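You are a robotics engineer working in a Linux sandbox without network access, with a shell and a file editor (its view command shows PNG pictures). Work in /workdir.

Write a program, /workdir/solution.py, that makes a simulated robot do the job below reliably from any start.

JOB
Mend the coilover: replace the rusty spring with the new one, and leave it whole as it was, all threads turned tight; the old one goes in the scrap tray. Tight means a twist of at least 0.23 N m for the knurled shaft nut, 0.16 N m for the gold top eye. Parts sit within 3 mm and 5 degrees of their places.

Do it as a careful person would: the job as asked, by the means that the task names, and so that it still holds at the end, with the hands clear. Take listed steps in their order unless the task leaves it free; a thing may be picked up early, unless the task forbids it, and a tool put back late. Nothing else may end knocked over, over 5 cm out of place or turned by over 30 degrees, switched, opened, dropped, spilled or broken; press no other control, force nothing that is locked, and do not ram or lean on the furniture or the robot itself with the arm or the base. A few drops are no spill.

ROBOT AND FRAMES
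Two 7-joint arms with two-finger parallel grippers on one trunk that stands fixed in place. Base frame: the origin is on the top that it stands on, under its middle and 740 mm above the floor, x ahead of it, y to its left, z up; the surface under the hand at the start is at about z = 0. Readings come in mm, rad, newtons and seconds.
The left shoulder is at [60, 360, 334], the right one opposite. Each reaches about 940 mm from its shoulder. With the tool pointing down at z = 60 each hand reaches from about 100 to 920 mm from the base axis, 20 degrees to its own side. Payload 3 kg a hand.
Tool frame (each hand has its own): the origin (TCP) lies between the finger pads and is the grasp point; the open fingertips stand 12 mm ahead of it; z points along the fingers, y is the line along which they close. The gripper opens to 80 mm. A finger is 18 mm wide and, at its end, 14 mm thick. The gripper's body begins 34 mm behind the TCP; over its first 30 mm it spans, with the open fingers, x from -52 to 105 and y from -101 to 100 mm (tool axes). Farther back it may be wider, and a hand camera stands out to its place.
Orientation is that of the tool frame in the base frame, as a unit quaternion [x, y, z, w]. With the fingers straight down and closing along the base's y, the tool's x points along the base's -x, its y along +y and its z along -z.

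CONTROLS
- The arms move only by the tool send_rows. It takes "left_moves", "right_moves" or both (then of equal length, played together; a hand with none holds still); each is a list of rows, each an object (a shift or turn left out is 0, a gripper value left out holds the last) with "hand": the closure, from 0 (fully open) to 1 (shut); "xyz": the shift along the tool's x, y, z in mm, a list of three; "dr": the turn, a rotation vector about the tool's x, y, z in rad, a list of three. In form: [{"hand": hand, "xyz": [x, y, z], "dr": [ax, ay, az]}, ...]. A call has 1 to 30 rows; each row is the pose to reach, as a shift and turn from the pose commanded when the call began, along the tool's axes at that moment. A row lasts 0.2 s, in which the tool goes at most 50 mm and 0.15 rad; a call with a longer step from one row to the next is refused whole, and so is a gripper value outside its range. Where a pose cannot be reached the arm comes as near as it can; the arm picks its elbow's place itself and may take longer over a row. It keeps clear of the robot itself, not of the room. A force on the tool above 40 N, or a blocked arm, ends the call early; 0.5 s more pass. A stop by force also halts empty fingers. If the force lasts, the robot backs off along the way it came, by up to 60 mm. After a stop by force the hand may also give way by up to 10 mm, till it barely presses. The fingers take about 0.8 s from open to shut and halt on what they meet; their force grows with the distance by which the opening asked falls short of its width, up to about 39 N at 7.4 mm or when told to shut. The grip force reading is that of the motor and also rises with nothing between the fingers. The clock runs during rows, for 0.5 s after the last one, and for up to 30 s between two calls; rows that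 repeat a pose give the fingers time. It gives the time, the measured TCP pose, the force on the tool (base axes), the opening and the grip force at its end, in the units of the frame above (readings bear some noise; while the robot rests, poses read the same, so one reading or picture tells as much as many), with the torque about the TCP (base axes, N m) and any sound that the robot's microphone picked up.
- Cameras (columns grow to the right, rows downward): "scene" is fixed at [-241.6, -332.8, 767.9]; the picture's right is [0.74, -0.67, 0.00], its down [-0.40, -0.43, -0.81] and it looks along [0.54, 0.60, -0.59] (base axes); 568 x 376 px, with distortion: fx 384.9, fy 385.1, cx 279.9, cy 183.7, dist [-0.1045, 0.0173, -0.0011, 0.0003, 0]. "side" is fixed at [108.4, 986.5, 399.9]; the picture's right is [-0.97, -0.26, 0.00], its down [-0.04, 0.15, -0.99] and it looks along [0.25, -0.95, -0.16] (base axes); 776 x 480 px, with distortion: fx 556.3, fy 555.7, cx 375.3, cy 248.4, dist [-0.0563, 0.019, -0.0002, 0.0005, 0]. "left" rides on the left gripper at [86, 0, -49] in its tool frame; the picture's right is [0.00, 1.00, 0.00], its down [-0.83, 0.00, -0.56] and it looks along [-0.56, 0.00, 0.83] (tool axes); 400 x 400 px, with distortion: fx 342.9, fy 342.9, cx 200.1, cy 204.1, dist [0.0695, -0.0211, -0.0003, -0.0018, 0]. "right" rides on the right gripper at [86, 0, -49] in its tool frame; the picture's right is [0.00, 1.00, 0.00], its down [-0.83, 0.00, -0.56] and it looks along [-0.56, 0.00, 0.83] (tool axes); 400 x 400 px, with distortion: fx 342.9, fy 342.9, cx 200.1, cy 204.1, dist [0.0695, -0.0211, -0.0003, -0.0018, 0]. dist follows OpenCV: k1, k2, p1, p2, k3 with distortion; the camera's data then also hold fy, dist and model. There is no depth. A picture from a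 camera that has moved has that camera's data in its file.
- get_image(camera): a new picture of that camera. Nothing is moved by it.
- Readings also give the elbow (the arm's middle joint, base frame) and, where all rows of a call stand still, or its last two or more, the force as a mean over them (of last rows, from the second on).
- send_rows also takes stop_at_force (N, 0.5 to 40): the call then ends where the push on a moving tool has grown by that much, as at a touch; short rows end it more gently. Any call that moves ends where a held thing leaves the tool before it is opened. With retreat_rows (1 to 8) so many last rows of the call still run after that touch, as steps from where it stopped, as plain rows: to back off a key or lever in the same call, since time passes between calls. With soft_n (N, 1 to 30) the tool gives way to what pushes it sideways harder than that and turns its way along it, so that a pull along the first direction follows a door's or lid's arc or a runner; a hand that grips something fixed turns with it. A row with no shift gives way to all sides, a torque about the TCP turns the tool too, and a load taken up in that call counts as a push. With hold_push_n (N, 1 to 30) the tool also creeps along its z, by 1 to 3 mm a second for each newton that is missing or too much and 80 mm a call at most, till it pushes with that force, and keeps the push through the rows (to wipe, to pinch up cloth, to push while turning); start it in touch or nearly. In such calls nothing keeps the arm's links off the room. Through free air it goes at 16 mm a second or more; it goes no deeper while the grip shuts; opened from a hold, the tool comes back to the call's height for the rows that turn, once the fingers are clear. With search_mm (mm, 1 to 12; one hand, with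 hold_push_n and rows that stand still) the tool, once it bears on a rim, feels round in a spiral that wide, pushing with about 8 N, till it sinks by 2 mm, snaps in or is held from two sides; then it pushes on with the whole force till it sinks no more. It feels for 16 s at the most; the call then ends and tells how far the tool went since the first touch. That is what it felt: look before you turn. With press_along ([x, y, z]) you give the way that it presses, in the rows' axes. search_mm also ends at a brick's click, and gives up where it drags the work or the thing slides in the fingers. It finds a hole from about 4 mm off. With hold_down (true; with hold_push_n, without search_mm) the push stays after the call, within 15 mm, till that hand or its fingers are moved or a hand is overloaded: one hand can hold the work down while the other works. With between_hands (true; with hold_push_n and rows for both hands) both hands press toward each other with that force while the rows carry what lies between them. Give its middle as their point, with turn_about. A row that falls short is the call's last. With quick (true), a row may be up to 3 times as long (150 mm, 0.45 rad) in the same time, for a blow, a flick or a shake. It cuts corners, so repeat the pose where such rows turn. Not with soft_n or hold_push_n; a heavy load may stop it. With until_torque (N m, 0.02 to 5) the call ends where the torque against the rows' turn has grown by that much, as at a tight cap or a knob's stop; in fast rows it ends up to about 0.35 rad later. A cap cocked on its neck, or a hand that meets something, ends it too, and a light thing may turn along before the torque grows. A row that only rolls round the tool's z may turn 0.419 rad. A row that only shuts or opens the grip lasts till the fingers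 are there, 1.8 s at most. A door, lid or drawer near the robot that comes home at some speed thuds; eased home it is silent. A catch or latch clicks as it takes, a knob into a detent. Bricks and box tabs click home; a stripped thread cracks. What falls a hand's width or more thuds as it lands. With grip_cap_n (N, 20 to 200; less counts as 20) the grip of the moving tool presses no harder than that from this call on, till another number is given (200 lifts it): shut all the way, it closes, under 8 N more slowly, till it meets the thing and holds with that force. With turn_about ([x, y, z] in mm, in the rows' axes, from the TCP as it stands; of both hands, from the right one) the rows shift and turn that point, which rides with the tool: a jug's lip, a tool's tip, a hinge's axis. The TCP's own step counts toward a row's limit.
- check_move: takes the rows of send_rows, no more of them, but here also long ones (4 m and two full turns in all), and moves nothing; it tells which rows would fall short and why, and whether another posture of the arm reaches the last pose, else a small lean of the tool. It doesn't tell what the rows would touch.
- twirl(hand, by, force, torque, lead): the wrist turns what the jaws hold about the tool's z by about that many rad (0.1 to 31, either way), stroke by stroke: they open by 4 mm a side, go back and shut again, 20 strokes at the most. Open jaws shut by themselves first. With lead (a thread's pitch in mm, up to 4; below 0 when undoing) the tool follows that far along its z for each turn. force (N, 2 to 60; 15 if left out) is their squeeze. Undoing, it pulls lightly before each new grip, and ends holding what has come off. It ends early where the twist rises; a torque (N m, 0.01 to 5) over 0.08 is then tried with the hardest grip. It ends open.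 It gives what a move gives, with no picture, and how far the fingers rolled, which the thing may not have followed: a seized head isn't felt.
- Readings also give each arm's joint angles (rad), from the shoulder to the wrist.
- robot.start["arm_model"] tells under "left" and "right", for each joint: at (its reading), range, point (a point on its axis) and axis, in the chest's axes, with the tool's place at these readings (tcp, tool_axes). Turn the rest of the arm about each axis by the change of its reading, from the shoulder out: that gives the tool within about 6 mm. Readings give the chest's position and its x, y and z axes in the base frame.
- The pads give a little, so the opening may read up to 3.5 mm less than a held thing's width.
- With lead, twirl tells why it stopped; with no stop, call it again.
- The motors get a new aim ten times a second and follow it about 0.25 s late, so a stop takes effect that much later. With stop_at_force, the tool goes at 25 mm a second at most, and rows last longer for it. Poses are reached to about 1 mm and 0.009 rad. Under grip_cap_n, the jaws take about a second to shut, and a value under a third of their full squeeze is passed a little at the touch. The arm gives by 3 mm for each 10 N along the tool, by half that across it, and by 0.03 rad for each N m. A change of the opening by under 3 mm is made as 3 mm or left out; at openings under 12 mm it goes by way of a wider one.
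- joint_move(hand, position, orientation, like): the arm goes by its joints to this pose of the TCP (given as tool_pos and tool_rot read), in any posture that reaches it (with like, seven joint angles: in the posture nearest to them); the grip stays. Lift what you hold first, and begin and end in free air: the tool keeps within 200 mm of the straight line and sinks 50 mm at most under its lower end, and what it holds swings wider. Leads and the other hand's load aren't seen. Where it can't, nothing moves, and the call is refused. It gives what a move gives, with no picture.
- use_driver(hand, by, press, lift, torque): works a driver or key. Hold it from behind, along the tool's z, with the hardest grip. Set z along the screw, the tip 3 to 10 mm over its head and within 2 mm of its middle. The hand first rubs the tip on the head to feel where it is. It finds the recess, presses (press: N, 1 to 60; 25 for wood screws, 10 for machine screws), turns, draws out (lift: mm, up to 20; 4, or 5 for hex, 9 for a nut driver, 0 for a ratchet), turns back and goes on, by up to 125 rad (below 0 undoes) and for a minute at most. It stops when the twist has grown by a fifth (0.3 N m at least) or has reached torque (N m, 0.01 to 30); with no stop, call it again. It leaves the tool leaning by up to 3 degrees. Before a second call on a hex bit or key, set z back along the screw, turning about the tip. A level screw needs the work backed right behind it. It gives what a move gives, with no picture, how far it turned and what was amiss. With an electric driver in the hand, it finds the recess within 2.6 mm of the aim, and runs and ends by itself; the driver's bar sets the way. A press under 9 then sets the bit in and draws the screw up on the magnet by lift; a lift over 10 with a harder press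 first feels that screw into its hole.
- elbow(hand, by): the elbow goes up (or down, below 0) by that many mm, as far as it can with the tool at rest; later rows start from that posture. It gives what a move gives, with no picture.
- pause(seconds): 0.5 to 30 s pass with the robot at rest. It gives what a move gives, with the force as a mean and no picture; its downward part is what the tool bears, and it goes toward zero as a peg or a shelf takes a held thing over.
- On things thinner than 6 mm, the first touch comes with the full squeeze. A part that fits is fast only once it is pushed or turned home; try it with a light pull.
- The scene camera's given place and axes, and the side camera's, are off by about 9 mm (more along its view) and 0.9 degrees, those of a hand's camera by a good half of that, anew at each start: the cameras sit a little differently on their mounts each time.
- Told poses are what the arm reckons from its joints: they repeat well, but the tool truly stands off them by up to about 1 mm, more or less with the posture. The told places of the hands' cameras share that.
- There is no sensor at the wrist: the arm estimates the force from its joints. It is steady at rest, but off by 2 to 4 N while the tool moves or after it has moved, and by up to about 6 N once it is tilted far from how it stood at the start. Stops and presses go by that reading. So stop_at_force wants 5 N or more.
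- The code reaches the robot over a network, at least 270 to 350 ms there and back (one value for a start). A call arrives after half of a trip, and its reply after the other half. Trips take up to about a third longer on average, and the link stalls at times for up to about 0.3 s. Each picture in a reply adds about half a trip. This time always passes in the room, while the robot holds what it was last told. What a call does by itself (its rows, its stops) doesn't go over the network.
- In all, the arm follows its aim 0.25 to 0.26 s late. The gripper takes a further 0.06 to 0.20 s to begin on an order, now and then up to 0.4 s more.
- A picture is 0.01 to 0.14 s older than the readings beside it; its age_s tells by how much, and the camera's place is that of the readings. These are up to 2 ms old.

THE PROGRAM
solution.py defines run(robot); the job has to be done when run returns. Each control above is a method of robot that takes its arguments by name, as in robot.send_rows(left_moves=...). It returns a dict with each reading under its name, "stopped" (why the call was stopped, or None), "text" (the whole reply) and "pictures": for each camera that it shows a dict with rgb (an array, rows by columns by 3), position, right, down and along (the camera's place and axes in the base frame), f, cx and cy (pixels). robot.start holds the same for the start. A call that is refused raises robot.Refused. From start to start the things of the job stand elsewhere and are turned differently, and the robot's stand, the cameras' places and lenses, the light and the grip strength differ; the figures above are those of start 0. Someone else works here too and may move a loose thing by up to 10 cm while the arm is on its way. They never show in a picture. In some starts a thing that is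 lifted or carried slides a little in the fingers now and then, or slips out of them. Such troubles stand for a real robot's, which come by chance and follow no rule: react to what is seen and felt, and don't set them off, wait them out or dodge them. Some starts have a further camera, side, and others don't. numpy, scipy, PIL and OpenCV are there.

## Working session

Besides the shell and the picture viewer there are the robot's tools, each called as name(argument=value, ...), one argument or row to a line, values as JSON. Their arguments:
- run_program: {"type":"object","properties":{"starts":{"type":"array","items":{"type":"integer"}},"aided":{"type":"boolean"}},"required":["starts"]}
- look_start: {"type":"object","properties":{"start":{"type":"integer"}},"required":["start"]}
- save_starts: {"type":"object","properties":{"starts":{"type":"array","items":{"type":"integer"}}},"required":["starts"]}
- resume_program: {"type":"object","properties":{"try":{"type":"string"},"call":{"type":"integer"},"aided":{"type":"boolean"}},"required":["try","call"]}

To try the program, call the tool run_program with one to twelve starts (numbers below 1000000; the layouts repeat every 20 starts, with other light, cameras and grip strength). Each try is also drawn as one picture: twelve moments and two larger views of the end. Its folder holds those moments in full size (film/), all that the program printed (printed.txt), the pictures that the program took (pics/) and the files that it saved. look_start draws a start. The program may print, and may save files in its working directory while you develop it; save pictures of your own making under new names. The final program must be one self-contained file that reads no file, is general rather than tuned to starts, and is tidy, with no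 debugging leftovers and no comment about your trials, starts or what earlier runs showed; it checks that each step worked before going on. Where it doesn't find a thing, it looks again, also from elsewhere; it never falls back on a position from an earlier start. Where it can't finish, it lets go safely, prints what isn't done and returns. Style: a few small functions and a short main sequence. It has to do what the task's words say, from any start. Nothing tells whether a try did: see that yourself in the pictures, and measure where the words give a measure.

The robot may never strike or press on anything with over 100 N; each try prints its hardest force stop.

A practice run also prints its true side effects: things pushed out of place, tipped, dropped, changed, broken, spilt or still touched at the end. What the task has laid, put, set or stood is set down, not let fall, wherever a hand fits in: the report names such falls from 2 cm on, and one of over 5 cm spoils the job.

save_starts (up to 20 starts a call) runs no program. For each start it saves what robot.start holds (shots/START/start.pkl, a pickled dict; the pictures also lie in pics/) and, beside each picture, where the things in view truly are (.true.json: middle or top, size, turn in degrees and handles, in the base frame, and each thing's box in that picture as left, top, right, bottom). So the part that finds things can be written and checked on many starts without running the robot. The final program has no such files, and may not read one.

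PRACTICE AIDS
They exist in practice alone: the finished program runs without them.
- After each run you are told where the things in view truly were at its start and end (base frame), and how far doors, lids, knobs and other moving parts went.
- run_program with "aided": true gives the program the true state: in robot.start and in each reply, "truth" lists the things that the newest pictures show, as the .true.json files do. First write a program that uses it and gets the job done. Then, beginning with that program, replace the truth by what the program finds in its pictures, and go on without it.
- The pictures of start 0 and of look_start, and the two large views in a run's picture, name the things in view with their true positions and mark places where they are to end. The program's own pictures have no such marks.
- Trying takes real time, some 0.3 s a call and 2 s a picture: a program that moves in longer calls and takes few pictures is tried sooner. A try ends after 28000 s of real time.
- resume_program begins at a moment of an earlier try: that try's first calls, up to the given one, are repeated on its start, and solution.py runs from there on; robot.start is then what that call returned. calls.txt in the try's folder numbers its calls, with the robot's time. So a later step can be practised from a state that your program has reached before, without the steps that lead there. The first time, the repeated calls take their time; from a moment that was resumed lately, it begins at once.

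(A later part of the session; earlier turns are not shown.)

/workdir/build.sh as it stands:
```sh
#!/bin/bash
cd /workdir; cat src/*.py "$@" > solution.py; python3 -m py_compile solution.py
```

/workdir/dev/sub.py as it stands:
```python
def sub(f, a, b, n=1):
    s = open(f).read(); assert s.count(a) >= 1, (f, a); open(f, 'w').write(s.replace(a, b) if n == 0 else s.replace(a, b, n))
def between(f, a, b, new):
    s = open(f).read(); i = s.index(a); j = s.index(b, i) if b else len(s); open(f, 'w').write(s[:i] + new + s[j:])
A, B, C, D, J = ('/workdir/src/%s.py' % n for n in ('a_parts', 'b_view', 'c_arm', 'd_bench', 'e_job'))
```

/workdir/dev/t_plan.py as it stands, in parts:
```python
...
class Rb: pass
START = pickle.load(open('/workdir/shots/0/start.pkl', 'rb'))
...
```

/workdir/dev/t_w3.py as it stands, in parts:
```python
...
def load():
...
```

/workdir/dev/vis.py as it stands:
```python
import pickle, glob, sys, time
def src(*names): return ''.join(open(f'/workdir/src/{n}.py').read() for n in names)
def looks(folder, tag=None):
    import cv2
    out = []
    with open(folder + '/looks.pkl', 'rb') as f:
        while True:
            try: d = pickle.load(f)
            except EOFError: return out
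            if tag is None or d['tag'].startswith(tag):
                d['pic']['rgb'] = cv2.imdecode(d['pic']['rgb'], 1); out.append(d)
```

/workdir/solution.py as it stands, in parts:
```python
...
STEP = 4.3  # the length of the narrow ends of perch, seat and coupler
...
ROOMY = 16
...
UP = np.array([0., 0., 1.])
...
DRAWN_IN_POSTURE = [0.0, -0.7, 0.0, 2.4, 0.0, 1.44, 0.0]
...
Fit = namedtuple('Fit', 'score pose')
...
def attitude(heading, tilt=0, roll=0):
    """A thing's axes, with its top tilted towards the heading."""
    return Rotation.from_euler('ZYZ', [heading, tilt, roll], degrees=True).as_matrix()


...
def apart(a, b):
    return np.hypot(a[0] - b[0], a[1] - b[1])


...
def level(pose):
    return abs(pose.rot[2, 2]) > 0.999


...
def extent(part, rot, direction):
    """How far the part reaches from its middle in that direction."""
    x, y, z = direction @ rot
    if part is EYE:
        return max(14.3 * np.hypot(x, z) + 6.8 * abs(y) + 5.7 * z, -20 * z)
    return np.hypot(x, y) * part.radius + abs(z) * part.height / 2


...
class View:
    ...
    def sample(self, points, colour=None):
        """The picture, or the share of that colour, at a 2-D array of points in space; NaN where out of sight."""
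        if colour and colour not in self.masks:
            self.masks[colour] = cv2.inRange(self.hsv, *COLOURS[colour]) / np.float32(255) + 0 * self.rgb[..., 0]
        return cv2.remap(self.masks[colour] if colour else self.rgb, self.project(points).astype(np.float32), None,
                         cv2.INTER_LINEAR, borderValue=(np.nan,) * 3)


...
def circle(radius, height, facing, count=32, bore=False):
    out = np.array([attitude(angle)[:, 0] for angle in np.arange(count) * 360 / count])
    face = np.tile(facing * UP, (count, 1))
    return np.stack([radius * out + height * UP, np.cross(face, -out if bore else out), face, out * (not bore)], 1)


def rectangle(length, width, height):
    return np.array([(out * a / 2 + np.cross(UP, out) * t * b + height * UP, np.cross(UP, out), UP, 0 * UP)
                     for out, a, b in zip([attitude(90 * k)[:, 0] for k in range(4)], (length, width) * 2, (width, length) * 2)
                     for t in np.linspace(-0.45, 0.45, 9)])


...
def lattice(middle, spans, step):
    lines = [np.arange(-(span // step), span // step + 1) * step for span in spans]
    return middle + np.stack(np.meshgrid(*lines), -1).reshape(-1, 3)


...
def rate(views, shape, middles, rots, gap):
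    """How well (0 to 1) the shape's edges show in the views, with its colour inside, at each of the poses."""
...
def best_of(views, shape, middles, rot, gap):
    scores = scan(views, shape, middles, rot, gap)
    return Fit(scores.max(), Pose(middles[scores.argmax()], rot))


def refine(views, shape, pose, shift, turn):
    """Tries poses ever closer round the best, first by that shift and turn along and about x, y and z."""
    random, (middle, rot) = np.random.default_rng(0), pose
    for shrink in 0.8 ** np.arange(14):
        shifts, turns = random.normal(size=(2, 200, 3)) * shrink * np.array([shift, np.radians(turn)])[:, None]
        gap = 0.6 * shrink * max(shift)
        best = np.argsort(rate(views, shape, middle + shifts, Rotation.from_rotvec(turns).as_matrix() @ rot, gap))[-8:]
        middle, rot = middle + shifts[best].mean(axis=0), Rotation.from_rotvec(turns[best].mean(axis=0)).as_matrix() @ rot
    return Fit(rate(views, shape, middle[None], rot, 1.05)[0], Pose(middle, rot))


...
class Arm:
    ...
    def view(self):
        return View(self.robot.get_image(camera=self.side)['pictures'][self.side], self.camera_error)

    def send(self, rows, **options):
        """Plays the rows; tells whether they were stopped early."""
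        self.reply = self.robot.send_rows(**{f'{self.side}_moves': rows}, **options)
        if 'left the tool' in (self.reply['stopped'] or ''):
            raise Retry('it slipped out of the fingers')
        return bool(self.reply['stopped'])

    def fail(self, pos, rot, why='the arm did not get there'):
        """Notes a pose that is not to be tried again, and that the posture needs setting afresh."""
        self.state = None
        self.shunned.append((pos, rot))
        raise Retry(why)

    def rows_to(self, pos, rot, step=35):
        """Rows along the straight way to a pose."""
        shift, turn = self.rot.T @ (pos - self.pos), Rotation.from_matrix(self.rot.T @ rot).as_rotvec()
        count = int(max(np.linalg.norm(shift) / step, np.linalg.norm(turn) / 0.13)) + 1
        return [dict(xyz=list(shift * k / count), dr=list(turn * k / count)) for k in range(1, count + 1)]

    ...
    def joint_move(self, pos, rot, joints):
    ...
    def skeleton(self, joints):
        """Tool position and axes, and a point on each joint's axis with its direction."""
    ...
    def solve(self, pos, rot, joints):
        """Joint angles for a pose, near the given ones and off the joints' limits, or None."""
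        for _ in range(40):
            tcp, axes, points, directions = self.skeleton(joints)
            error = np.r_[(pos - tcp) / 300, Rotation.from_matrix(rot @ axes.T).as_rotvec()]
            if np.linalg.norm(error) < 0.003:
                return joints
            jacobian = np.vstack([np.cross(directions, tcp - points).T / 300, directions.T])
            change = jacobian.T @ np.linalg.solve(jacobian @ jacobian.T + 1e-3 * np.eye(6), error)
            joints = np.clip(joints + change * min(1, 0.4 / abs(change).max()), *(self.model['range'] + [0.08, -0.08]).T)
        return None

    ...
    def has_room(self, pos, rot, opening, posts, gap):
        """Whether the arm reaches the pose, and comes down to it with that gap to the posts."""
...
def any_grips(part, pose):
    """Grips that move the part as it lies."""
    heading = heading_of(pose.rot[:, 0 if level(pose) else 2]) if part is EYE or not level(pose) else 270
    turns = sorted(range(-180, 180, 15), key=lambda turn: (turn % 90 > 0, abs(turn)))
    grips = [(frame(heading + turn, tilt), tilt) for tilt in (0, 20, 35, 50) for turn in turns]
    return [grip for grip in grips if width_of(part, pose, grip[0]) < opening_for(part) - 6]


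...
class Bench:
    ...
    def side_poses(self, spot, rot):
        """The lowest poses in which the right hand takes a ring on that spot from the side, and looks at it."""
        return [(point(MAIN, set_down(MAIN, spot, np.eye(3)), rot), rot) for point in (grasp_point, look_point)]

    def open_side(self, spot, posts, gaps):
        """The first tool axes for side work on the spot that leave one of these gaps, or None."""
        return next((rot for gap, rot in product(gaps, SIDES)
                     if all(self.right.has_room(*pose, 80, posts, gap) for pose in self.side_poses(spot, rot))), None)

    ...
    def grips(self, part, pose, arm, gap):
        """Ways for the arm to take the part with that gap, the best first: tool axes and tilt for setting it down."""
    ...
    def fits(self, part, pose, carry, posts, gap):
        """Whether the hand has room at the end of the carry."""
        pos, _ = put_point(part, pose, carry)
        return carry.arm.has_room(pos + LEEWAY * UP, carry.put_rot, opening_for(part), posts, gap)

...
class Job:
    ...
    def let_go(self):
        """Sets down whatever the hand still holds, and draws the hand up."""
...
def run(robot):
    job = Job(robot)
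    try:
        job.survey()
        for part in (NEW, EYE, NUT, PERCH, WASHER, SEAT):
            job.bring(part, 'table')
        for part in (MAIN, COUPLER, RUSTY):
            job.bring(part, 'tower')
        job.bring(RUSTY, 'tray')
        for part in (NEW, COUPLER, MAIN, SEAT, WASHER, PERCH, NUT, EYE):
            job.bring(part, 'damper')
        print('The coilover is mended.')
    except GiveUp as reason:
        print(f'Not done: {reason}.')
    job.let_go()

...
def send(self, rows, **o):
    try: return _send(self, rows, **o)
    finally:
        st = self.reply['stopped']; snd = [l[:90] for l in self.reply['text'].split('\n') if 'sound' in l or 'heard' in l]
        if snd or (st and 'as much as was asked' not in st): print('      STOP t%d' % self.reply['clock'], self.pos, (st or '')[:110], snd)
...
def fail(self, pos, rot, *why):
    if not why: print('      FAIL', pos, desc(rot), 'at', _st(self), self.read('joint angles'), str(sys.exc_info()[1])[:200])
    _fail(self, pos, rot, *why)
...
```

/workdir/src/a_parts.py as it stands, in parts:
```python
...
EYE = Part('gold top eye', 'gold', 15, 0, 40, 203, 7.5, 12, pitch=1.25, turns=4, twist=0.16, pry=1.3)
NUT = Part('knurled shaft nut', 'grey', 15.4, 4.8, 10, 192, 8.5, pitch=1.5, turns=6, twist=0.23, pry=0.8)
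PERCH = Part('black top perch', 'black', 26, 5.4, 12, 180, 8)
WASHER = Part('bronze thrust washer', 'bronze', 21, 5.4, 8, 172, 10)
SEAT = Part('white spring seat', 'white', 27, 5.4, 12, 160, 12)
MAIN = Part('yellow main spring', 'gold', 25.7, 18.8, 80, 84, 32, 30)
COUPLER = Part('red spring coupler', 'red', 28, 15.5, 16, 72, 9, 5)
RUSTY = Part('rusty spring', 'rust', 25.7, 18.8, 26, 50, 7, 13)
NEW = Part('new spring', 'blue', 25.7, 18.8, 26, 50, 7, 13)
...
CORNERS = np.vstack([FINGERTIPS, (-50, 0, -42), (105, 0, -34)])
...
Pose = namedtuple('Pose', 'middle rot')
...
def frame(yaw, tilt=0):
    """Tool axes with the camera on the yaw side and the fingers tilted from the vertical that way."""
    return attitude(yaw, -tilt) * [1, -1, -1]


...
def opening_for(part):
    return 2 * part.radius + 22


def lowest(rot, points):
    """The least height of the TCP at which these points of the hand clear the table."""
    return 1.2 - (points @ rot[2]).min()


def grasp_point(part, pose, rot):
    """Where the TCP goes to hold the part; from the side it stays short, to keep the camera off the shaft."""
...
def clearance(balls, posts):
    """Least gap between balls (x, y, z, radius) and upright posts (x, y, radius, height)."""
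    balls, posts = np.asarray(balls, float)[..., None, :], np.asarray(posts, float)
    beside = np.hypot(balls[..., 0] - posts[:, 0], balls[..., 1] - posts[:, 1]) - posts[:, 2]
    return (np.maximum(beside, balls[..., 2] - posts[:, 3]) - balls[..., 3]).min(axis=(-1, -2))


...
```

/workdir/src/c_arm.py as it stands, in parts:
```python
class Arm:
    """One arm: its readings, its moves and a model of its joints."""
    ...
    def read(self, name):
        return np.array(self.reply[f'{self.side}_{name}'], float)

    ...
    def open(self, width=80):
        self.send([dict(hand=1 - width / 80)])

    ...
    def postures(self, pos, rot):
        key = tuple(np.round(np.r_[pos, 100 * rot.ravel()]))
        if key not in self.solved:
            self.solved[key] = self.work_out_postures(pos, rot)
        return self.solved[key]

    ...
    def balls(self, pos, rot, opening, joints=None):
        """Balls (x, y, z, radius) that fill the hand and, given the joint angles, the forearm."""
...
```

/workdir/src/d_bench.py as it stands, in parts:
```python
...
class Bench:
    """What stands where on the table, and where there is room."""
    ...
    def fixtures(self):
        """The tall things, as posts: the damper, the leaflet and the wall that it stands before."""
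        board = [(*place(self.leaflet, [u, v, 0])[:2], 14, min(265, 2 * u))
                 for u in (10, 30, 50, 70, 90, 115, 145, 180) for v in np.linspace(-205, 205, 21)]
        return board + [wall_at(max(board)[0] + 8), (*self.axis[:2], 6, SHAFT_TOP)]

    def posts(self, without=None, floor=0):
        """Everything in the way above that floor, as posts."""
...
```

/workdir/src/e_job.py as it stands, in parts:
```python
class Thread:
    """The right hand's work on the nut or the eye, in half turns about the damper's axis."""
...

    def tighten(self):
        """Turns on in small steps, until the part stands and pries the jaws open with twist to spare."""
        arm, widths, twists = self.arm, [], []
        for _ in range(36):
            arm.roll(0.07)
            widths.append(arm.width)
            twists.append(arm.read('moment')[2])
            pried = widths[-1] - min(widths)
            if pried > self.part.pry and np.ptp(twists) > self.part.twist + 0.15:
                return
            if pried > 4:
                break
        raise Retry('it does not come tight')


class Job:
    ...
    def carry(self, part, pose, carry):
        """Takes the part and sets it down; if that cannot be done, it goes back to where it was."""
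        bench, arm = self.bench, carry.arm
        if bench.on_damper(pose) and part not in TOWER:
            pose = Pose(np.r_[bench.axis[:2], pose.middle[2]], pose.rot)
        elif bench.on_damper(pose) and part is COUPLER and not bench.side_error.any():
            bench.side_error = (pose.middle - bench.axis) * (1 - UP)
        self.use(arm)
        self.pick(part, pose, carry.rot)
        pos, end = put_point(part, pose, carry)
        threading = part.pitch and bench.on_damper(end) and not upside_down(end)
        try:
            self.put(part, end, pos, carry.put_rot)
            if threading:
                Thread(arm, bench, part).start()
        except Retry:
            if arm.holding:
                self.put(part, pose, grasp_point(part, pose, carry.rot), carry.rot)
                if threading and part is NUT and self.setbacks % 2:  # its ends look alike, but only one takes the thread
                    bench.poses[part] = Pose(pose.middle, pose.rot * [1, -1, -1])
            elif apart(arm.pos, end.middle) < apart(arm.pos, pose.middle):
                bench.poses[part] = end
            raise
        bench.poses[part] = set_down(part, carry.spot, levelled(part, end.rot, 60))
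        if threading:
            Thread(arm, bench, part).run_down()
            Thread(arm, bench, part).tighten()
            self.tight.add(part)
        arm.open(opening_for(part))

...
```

```bash
cd /workdir && python3 - <<'E'
exec(open('dev/sub.py').read())
sub(J, '''    def tighten(self):
        """Turns on in small steps, until the part stands and pries the jaws open with twist to spare."""
        arm, widths, twists = self.arm, [], []
        for _ in range(36):''', '''    def tighten(self, steps):
        """Turns on by so many small steps at most, until the part stands and pries the jaws open with twist to spare."""
        arm, widths, twists = self.arm, [], []
        for _ in range(steps):''')
sub(J, "Thread(arm, bench, part).tighten()", "Thread(arm, bench, part).tighten(10 + self.setbacks if part is EYE else 36)  # the eye has to end square")
E
./build.sh; cat dev/tv.py | head -30; cd dev; cat > t_near.py <<'E'
from t_plan import *
import pickle
def last_bench(run):
    f=open(f'../runs/{run}/looks.pkl','rb'); d=None
    while True:
        try: d=pickle.load(f)
        except EOFError: break
    st=d['bench']; r=Rb(); r.start=START; R,L=Arm(r,'right'),Arm(r,'left')
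    b=Bench(R,L,st['axis'],Pose(*st['tray']),Pose(*st['leaflet']))
    for k in ('side_error','tower','tower_side','damper_side','side_room'): setattr(b,k,st[k])
    for p in (EYE,NUT,PERCH,WASHER,SEAT,MAIN,COUPLER,RUSTY,NEW): b.poses[p]=Pose(*st['poses'][p.name])
    R.fixtures=L.fixtures=b.fixtures(); return b,R,L
if __name__=='__main__':
    np.set_printoptions(precision=1, suppress=True)
    b,R,L=last_bench('044_start286'); pose=b.poses[NEW]; posts=b.posts(NEW); print(pose.middle)
    for arm in (R,L):
      for tilt in (0,20,35,50,60,-20,-35,-50,-60):
        out=[]
        for yaw in range(0,360,15):
            rot=frame(yaw,tilt); pos=grasp_point(NEW,pose,rot)
            c=clearance(arm.balls(pos,rot,opening_for(NEW)),posts)
            if c<-14: continue
            q=arm.postures(pos,rot)
            out.append('%d:%d%s%s'%(yaw,c,'L' if pos[2]<lowest(rot,CORNERS)-.1 else '', ' -' if not q else ' %d %s'%(clearance(arm.balls(pos,rot,opening_for(NEW),q[1]),posts),q[1])))
        print(arm.side,tilt,' | '.join(out))
E
OMP_NUM_THREADS=1 python3 t_near.py
```

```text
from vis import *
import json, warnings
warnings.simplefilter('ignore')
exec(src('a_parts', 'b_view', 'c_arm', 'd_bench', 'e_job'))
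np.set_printoptions(precision=1, suppress=True, linewidth=220)
PARTS = {p.name: p for p in (EYE, NUT, PERCH, WASHER, SEAT, MAIN, COUPLER, RUSTY, NEW)}
def layout(i):
    T = {}
    for f in glob.glob(f'/workdir/shots/{i}/pics/*.true.json'):
        for t in json.load(open(f))['things']: T.setdefault(t['name'], t)
    return T
def draw(v, items, k=1.0, half=None):
    im = np.clip(v.picture['rgb'][..., ::-1] * (115 / np.median(v.picture['rgb'])), 0, 255).astype(np.uint8)
    im = cv2.resize(im, None, fx=k, fy=k, interpolation=cv2.INTER_CUBIC)
    for sh, pose in items:
        e = turned(sh.edges, pose.rot, pose.middle); s = v.origin - e[:, 0]
        for q in v.project(e[np.maximum((s * e[:, 2]).sum(1), (s * e[:, 3]).sum(1)) > 0, 0]): cv2.circle(im, tuple(int(round(((c + .5) * k - .5) * 8)) for c in q), 6, (0, 255, 0), -1, cv2.LINE_AA, 3)
    if half:
        c = np.clip(v.project(items[0][1].middle) * k, half, 400 * k - half).astype(int); im = im[c[1] - half:c[1] + half, c[0] - half:c[0] + half].copy()
    return im
def sheet(ims, cols):
    while len(ims) % cols: ims.append(np.zeros_like(ims[0]))
    cv2.imwrite('/workdir/m.png', np.vstack([np.hstack(ims[k:k + cols]) for k in range(0, len(ims), cols)]))
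def calib(V, ax, fixed=False):
    sh = shape_of(PERCH); axis = ax
    def misses(g):
        for v in V: v.mount(g[:6])
        off = [(np.r_[g[6:], (PERCH.level + 6)] - v.origin) @ v.axes - q for v, q in zip(V, seen)]
        return np.r_[np.ravel([d - 0.95 * q * (d @ q) / (q @ q) for d, q in zip(off, seen)]), g[:3] / 15, g[3:6] / 0.03, (g[6:] - ax[:2]) * (3 if fixed else 0)]
    for span in ((24, 24, 9), (3, 3, 3)):
[181.8 356.8  13. ]
right 0 
right 20 
right 35 
right 50 135:-12 -12 [1.1 1.  0.2 1.6 1.3 0.6 0.9] | 150:-5 -5 [1.1 1.  0.2 1.4 1.  0.9 1. ] | 165:-6 -20 [1.1 1.1 0.1 1.2 0.9 1.1 0.9] | 180:-7 -18 [1.2 1.3 0.1 0.9 0.7 1.4 0.9] | 195:-6 - | 210:-5 -
right 60 135:-9 -9 [1.1 1.  0.2 1.6 1.5 0.8 0.7] | 150:1 -23 [1.1 1.  0.1 1.4 1.2 1.  0.8] | 165:13 -45 [1.1 1.2 0.1 1.1 1.  1.3 0.9] | 180:13 - | 195:11 - | 210:0 - | 225:-11 -
right -20 0:-7 -54 [ 1.3  1.   0.1  1.3  0.3  1.  -2. ] | 15:-12 -59 [ 1.3  1.1  0.1  1.1  0.3  1.1 -2.2] | 345:-11 -51 [ 1.3  1.   0.1  1.4  0.4  0.8 -1.8]
right -35 0:8L -4 [ 1.2  1.1  0.1  1.1  0.5  1.2 -2.2] | 15:3L - | 30:-8L - | 330:-6L -13 [ 1.2  1.   0.2  1.5  0.7  0.7 -1.9] | 345:5L -6 [ 1.2  1.   0.1  1.3  0.6  0.9 -2. ]
right -50 0:19L -18 [ 1.2  1.3  0.1  0.9  0.7  1.4 -2.2] | 15:7L - | 30:-3L - | 315:-12L -12 [ 1.1  1.   0.2  1.6  1.3  0.6 -2.2] | 330:-1L -1 [ 1.1  1.   0.2  1.4  1.   0.9 -2.2] | 345:10L -20 [ 1.1  1.1  0.1  1.2  0.9  1.1 -2.2]
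right -60 0:22L - | 15:11L - | 30:0L - | 45:-11L - | 315:-9L -9 [ 1.1  1.   0.2  1.6  1.5  0.8 -2.4] | 330:1L -23 [ 1.1  1.   0.1  1.4  1.2  1.  -2.3] | 345:13L -45 [ 1.1  1.2  0.1  1.1  1.   1.3 -2.3]
left 0 
left 20 
left 35 
left 50 135:-12 - | 150:-5 - | 165:-6 - | 180:-7 - | 195:-6 - | 210:-5 -
left 60 135:-9 -9 [ 0.8  0.4 -0.3  2.9 -0.2  0.9 -0.1] | 150:1 1 [ 0.7  0.4 -0.4  2.8 -0.   1.  -0.2] | 165:13 -4 [ 0.7  0.4 -0.4  2.8  0.2  1.  -0.2] | 180:13 13 [ 0.7  0.5 -0.5  2.8  0.3  1.  -0.3] | 195:11 11 [ 0.6  0.5 -0.6  2.8  0.5  1.1 -0.3] | 210:0 0 [-0.1  0.4 -0.1  2.8  0.3  1.  -0.1] | 225:-11 -11 [-0.2  0.4 -0.2  2.8  0.5  1.  -0.1]
left -20 0:-7 - | 15:-12 - | 345:-11 -
left -35 0:8L - | 15:3L - | 30:-8L - | 330:-6L - | 345:5L -
left -50 0:19L - | 15:7L - | 30:-3L - | 315:-12L - | 330:-1L - | 345:10L -
left -60 0:22L 15 [ 0.7  0.5 -0.5  2.8  0.3  1.  -3.4] | 15:11L 11 [ 0.6  0.5 -0.6  2.8  0.5  1.1 -3.4] | 30:0L 0 [-0.1  0.4 -0.1  2.8  0.3  1.  -3.2] | 45:-11L -11 [-0.2  0.4 -0.2  2.8  0.5  1.  -3.3] | 315:-9L -9 [ 0.8  0.4 -0.3  2.9 -0.2  0.9 -3.2] | 330:1L 1 [ 0.7  0.4 -0.4  2.8 -0.   1.  -3.3] | 345:13L -4 [ 0.7  0.4 -0.4  2.8  0.2  1.  -3.4]
```

```bash
cd /workdir && python3 - <<'E'
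exec(open('dev/sub.py').read())
sub(D, "for tilt in (0, 20, 35, 50) for turn in turns]", "for tilt in (0, 20, 35, 50, 60) for turn in turns]")
sub(J, '''    except GiveUp as reason:
        print(f'Not done: {reason}.')
    job.let_go()''', '''    except (GiveUp, robot.Refused) as reason:
        print(f'Not done: {reason}.')
    finally:
        job.let_go()''')
E
./build.sh; awk 'length>120' solution.py | wc -l; awk 'length>125' solution.py | wc -l;  awk 'length>120 {print length": "$0}' solution.py; cd dev; cat >> t_near.py <<'E'
    print(sim(b,R,L,NEW,'damper'))
E
OMP_NUM_THREADS=1 python3 t_near.py | tail -1
```

```text
25
12
127:     point = pose.middle + offset - rot[:, 1] * (rot[:, 1] @ offset) + part.bore * abs(rot[:, 1] @ top) * UP * (not level(pose))
127:                      for out, a, b in zip([attitude(90 * k)[:, 0] for k in range(4)], (length, width) * 2, (width, length) * 2)
126:         edges += [circle(part.radius, end * (half - STEP * narrowed), end), circle(part.bore, end * half, end, 16, bore=True)]
140:             inside, beyond = (np.max([view.sample(point + way * depth * out, shape.colour) for depth in (5, 9)], axis=0) for way in (-1, 1))
126:     return np.concatenate([rate(views, shape, chunk, rot, gap) for chunk in np.array_split(middles, len(middles) // 500 + 1)])
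122:         middle, rot = middle + shifts[best].mean(axis=0), Rotation.from_rotvec(turns[best].mean(axis=0)).as_matrix() @ rot
124:     return fit._replace(score=fit.score * min(0.4 if sunk else 0.7 if on_edge else 1, np.interp(afloat, (2, 10), (1, 0.4))))
129:     near, above = (best_of(views, shape, lattice(guess.middle + rise * UP, (12, 12, rise), 3), guess.rot, 2) for rise in (0, 27))
121:             if np.linalg.norm(clear - self.pos) > 15 and (self.send(self.rows_to(clear, self.rot)) or self.pos[2] < 120):
121:         if not (self.joint_move(pos, rot, joints) or (self.joint_move(*drawn_in) and self.joint_move(pos, rot, joints))):
135:         gaps = [clearance(self.balls(*self.skeleton(joints)[:2], 80, joints), self.fixtures) for joints in np.linspace(start, end, 15)]
121:             joints = np.clip(joints + change * min(1, 0.4 / abs(change).max()), *(self.model['range'] + [0.08, -0.08]).T)
122:         balls = np.array(fingers + body + [(55, 0, -58, 22), (83, 0, -58, 22), (0, 0, -130, 48), (0, 0, -190, 52)], float)
130:                          pose.middle[2] + extent(part, pose.rot, UP)) for part, pose in self.poses.items() if part is not without]
133:         return np.vstack([self.right.balls(pos, rot, 80, self.right.postures(pos, rot)[1]) for pos, _ in self.side_poses(spot, rot)])
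122:         """Picks the side to work from at the damper, and a spot for the tower that is open from a side and from above."""
127:         self.damper_side = self.open_side(self.axis, [post for post in posts if apart(post, self.axis) > 75], (12, 4, -6, -18))
121:                     and clearance([(*spot[:2], 0, 60)], posts) > 0 and clearance(at_damper, [(*spot[:2], 28, 115)]) > gap
129:         return (grip for grip in grips if arm.has_room(grasp_point(part, pose, grip[0]), grip[0], opening_for(part), posts, gap))
124:         return next((carry for gap in (ROOMY, 7, 3) for carry in carries if self.fits(part, pose, carry, posts, gap)), None)
128:         carries = (route(part, pose, goal, arm, *grip) for route, (arm, gap) in product((self.carry_on, self.carry_aside), ways)
121:         """Turns on by so many small steps at most, until the part stands and pries the jaws open with twist to spare."""
123:             across_sight = [error - 0.95 * point * (error @ point) / (point @ point) for error, point in zip(errors, seen)]
121:                 if threading and part is NUT and self.setbacks % 2:  # its ends look alike, but only one takes the thread
121:         elif part is MAIN and clearance([(*place(pose, [0, 0, -40]), 15)], arm.fixtures) < 0:  # partly under the leaflet
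 l180/60>240/60 r90/20>270/20 r90/72>90/72
```

```bash
cd /workdir && cp -r src src_v5 && python3 - <<'E'
exec(open('dev/sub.py').read())
sub(A, '''    point = pose.middle + offset - rot[:, 1] * (rot[:, 1] @ offset) + part.bore * abs(rot[:, 1] @ top) * UP * (not level(pose))
''', '''    point = pose.middle + offset - rot[:, 1] * (rot[:, 1] @ offset)
    if not level(pose):
        point[2] += part.bore * abs(rot[:, 1] @ top)
''')
sub(B, '''    return np.array([(out * a / 2 + np.cross(UP, out) * t * b + height * UP, np.cross(UP, out), UP, 0 * UP)
                     for out, a, b in zip([attitude(90 * k)[:, 0] for k in range(4)], (length, width) * 2, (width, length) * 2)
                     for t in np.linspace(-0.45, 0.45, 9)])
''', '''    sides = zip([attitude(90 * k)[:, 0] for k in range(4)], (length, width) * 2, (width, length) * 2)
    return np.array([(out * a / 2 + np.cross(UP, out) * t * b + height * UP, np.cross(UP, out), UP, 0 * UP)
                     for out, a, b in sides for t in np.linspace(-0.45, 0.45, 9)])
''')
sub(B, '''        edges += [circle(part.radius, end * (half - STEP * narrowed), end), circle(part.bore, end * half, end, 16, bore=True)]
''', '''        edges += [circle(part.radius, end * (half - STEP * narrowed), end),
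                  circle(part.bore, end * half, end, 16, bore=True)]
''')
sub(B, '''            inside, beyond = (np.max([view.sample(point + way * depth * out, shape.colour) for depth in (5, 9)], axis=0) for way in (-1, 1))
''', '''            inside, beyond = (np.max([view.sample(point + depth * out, shape.colour) for depth in depths], axis=0)
                              for depths in ((-5, -9), (5, 9)))
''')
sub(B, '''    return np.concatenate([rate(views, shape, chunk, rot, gap) for chunk in np.array_split(middles, len(middles) // 500 + 1)])
''', '''    chunks = np.array_split(middles, len(middles) // 500 + 1)
    return np.concatenate([rate(views, shape, chunk, rot, gap) for chunk in chunks])
''')
sub(B, '''        gap = 0.6 * shrink * max(shift)
        best = np.argsort(rate(views, shape, middle + shifts, Rotation.from_rotvec(turns).as_matrix() @ rot, gap))[-8:]
        middle, rot = middle + shifts[best].mean(axis=0), Rotation.from_rotvec(turns[best].mean(axis=0)).as_matrix() @ rot
''', '''        rots = Rotation.from_rotvec(turns).as_matrix() @ rot
        best = np.argsort(rate(views, shape, middle + shifts, rots, 0.6 * shrink * max(shift)))[-8:]
        middle = middle + shifts[best].mean(axis=0)
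        rot = Rotation.from_rotvec(turns[best].mean(axis=0)).as_matrix() @ rot
''')
sub(B, '''    return fit._replace(score=fit.score * min(0.4 if sunk else 0.7 if on_edge else 1, np.interp(afloat, (2, 10), (1, 0.4))))
''', '''    share = min(0.4 if sunk else 0.7 if on_edge else 1, np.interp(afloat, (2, 10), (1, 0.4)))
    return Fit(share * fit.score, fit.pose)
''')
sub(B, '''    near, above = (best_of(views, shape, lattice(guess.middle + rise * UP, (12, 12, rise), 3), guess.rot, 2) for rise in (0, 27))
''', '''    near, above = (best_of(views, shape, lattice(guess.middle + rise * UP, (12, 12, rise), 3), guess.rot, 2)
                   for rise in (0, 27))
''')
sub(C, '''            if np.linalg.norm(clear - self.pos) > 15 and (self.send(self.rows_to(clear, self.rot)) or self.pos[2] < 120):
                self.fail(pos, rot)
        drawn_in = *self.skeleton(DRAWN_IN_POSTURE)[:2], DRAWN_IN_POSTURE
        if not (self.joint_move(pos, rot, joints) or (self.joint_move(*drawn_in) and self.joint_move(pos, rot, joints))):
''', '''            if np.linalg.norm(clear - self.pos) > 15:
                if self.send(self.rows_to(clear, self.rot)) or self.pos[2] < 120:
                    self.fail(pos, rot)
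        drawn_in, goal = (*self.skeleton(DRAWN_IN_POSTURE)[:2], DRAWN_IN_POSTURE), (pos, rot, joints)
        if not (self.joint_move(*goal) or (self.joint_move(*drawn_in) and self.joint_move(*goal))):
''')
sub(C, '''self.fixtures) for joints in np.linspace(start, end, 15)]''', '''self.fixtures)
                for joints in np.linspace(start, end, 15)]''')
sub(C, '''        for _ in range(40):
            tcp, axes''', '''        limits = (self.model['range'] + [0.08, -0.08]).T
        for _ in range(40):
            tcp, axes''')
sub(C, "*(self.model['range'] + [0.08, -0.08]).T)", "*limits)")
sub(C, '''        balls = np.array(fingers + body + [(55, 0, -58, 22), (83, 0, -58, 22), (0, 0, -130, 48), (0, 0, -190, 52)], float)
''', '''        camera, wrist = [(55, 0, -58, 22), (83, 0, -58, 22)], [(0, 0, -130, 48), (0, 0, -190, 52)]
        balls = np.array(fingers + body + camera + wrist, float)
''')
sub(D, '''                         pose.middle[2] + extent(part, pose.rot, UP)) for part, pose in self.poses.items() if part is not without]
''', '''                         pose.middle[2] + extent(part, pose.rot, UP))
                        for part, pose in self.poses.items() if part is not without]
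''')
sub(D, '''self.right.postures(pos, rot)[1]) for pos, _ in self.side_poses(spot, rot)])''', '''self.right.postures(pos, rot)[1])
                          for pos, _ in self.side_poses(spot, rot)])''')
sub(D, '"""Picks the side to work from at the damper, and a spot for the tower that is open from a side and from above."""', '"""Picks the side to work from at the damper, and a spot for the tower that is open from a side and above."""')
sub(D, '''        self.damper_side = self.open_side(self.axis, [post for post in posts if apart(post, self.axis) > 75], (12, 4, -6, -18))
''', '''        around = [post for post in posts if apart(post, self.axis) > 75]
        self.damper_side = self.open_side(self.axis, around, (12, 4, -6, -18))
''')
sub(D, '''                    and clearance([(*spot[:2], 0, 60)], posts) > 0 and clearance(at_damper, [(*spot[:2], 28, 115)]) > gap
''', '''                    and clearance([(*spot[:2], 0, 60)], posts) > 0
                    and clearance(at_damper, [(*spot[:2], 28, 115)]) > gap
''')
sub(D, '''        return (grip for grip in grips if arm.has_room(grasp_point(part, pose, grip[0]), grip[0], opening_for(part), posts, gap))
''', '''        return ((rot, tilt) for rot, tilt in grips
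                if arm.has_room(grasp_point(part, pose, rot), rot, opening_for(part), posts, gap))
''')
sub(D, '''        return next((carry for gap in (ROOMY, 7, 3) for carry in carries if self.fits(part, pose, carry, posts, gap)), None)
''', '''        fitting = (carry for gap in (ROOMY, 7, 3) for carry in carries if self.fits(part, pose, carry, posts, gap))
        return next(fitting, None)
''')
sub(D, '''        carries = (route(part, pose, goal, arm, *grip) for route, (arm, gap) in product((self.carry_on, self.carry_aside), ways)
                   for grip in self.grips(part, pose, arm, gap))
''', '''        carries = (route(part, pose, goal, arm, *grip) for route in (self.carry_on, self.carry_aside)
                   for arm, gap in ways for grip in self.grips(part, pose, arm, gap))
''')
sub(J, '"""Turns on by so many small steps at most, until the part stands and pries the jaws open with twist to spare."""', '"""Turns on, by so many steps at most, until the part stands and pries the jaws open with twist to spare."""')
sub(J, '''            across_sight = [error - 0.95 * point * (error @ point) / (point @ point) for error, point in zip(errors, seen)]
''', '''            across_sight = [error - 0.95 * point * (error @ point) / (point @ point)
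                            for error, point in zip(errors, seen)]
''')
sub(J, "  # its ends look alike, but only one takes the thread", "  # of its like ends, one takes the thread")
sub(J, "  # partly under the leaflet", "  # under the leaflet")
E
./build.sh; awk 'length>120 {print length": "$0}' solution.py; python3 -m pyflakes solution.py 2>&1 | head; cd dev; time OMP_NUM_THREADS=1 python3 t_plan.py 0 20 | cut -c1-150
```

```text
python3.13: No module named pyflakes
0 [318. 170.] 90 tower [480  60] 120 |  |  r255/0>210/0 |  r315/0>255/0 | carries 18 12s
1 [268.  70.] 90 tower [ 440 -160] 105 |  |  r180/20>195/20 |  r180/20>255/20 | carries 18 13s
2 [368. -30.] 90 tower [ 520 -200] 120 |  |  r270/0>210/0 |  r270/0>270/0 | carries 18 15s
3 [268. 170.] 90 tower [ 420 -160] 90 |  |  r270/0>300/0 |  l210/50>45/50 r150/0>270/0 | carries 19 21s
4 [368.  70.] 90 tower [220 100] 90 |  |  r270/0>240/0 |  r270/0>270/0 | carries 18 1s
5 [368. 120.] 90 tower [220 120] 90 |  |  r270/0>180/0 |  r270/0>270/0 | carries 18 2s
6 [318. 170.] 90 tower [180 160] 90 |  |  r270/0>225/0 |  r15/20>270/20 | carries 18 2s
7 [368. 220.] 90 tower [220 220] 90 |  |  r285/0>300/0 |  r90/20>210/20 | carries 18 4s
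8 [318. 120.] 90 tower [ 460 -260] 90 |  |  r270/0>210/0 |  r270/20>270/20 | carries 18 12s
9 [318.  70.] 90 tower [480 -20] 90 |  |  r270/20>255/20 |  r195/0>270/0 | carries 18 6s
10 [268. 120.] 90 tower [420  40] 90 |  |  r180/35>195/35 |  r285/0>270/0 | carries 18 8s
11 [368. 120.] 90 tower [220 120] 90 |  |  r270/0>300/0 |  r180/20>270/20 | carries 18 2s
12 [318.  20.] 90 tower [480 -80] 90 |  |  r270/20>150/20 |  r270/0>270/0 | carries 18 7s
13 [368.  20.] 90 tower [180 160] 90 |  |  r270/0>210/0 |  r270/20>270/20 | carries 18 12s
14 [268.  20.] 105 tower [ 540 -380] 60 |  |  r195/0>15/0 |  r270/0>195/0 | carries 18 29s
15 [318.  70.] 90 tower [ 560 -140] 105 |  |  r270/0>300/0 |  r285/0>270/0 | carries 18 10s
16 [218.  70.] 105 tower [400 -20] 120 |  |  r0/20>240/20 |  l30/50>180/50 r180/20>345/20 | carries 19 11s
17 [368.  70.] 90 tower [220 100] 90 |  |  r270/0>225/0 |  r270/20>270/20 | carries 18 1s
18 [368.  70.] 90 tower [220 100] 90 |  |  r270/0>315/0 |  r285/35>270/35 | carries 18 1s
19 [268.  70.] 90 tower [420 -20] 90 |  |  r270/35>225/35 |  r210/20>270/20 | carries 18 2s
real	1m27.867s
user	2m51.388s
sys	0m0.092s
```

```bash
cd /workdir && ./build.sh && grep -c -i -E 'truth|log.txt|pickle' solution.py
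```

```text
0
```

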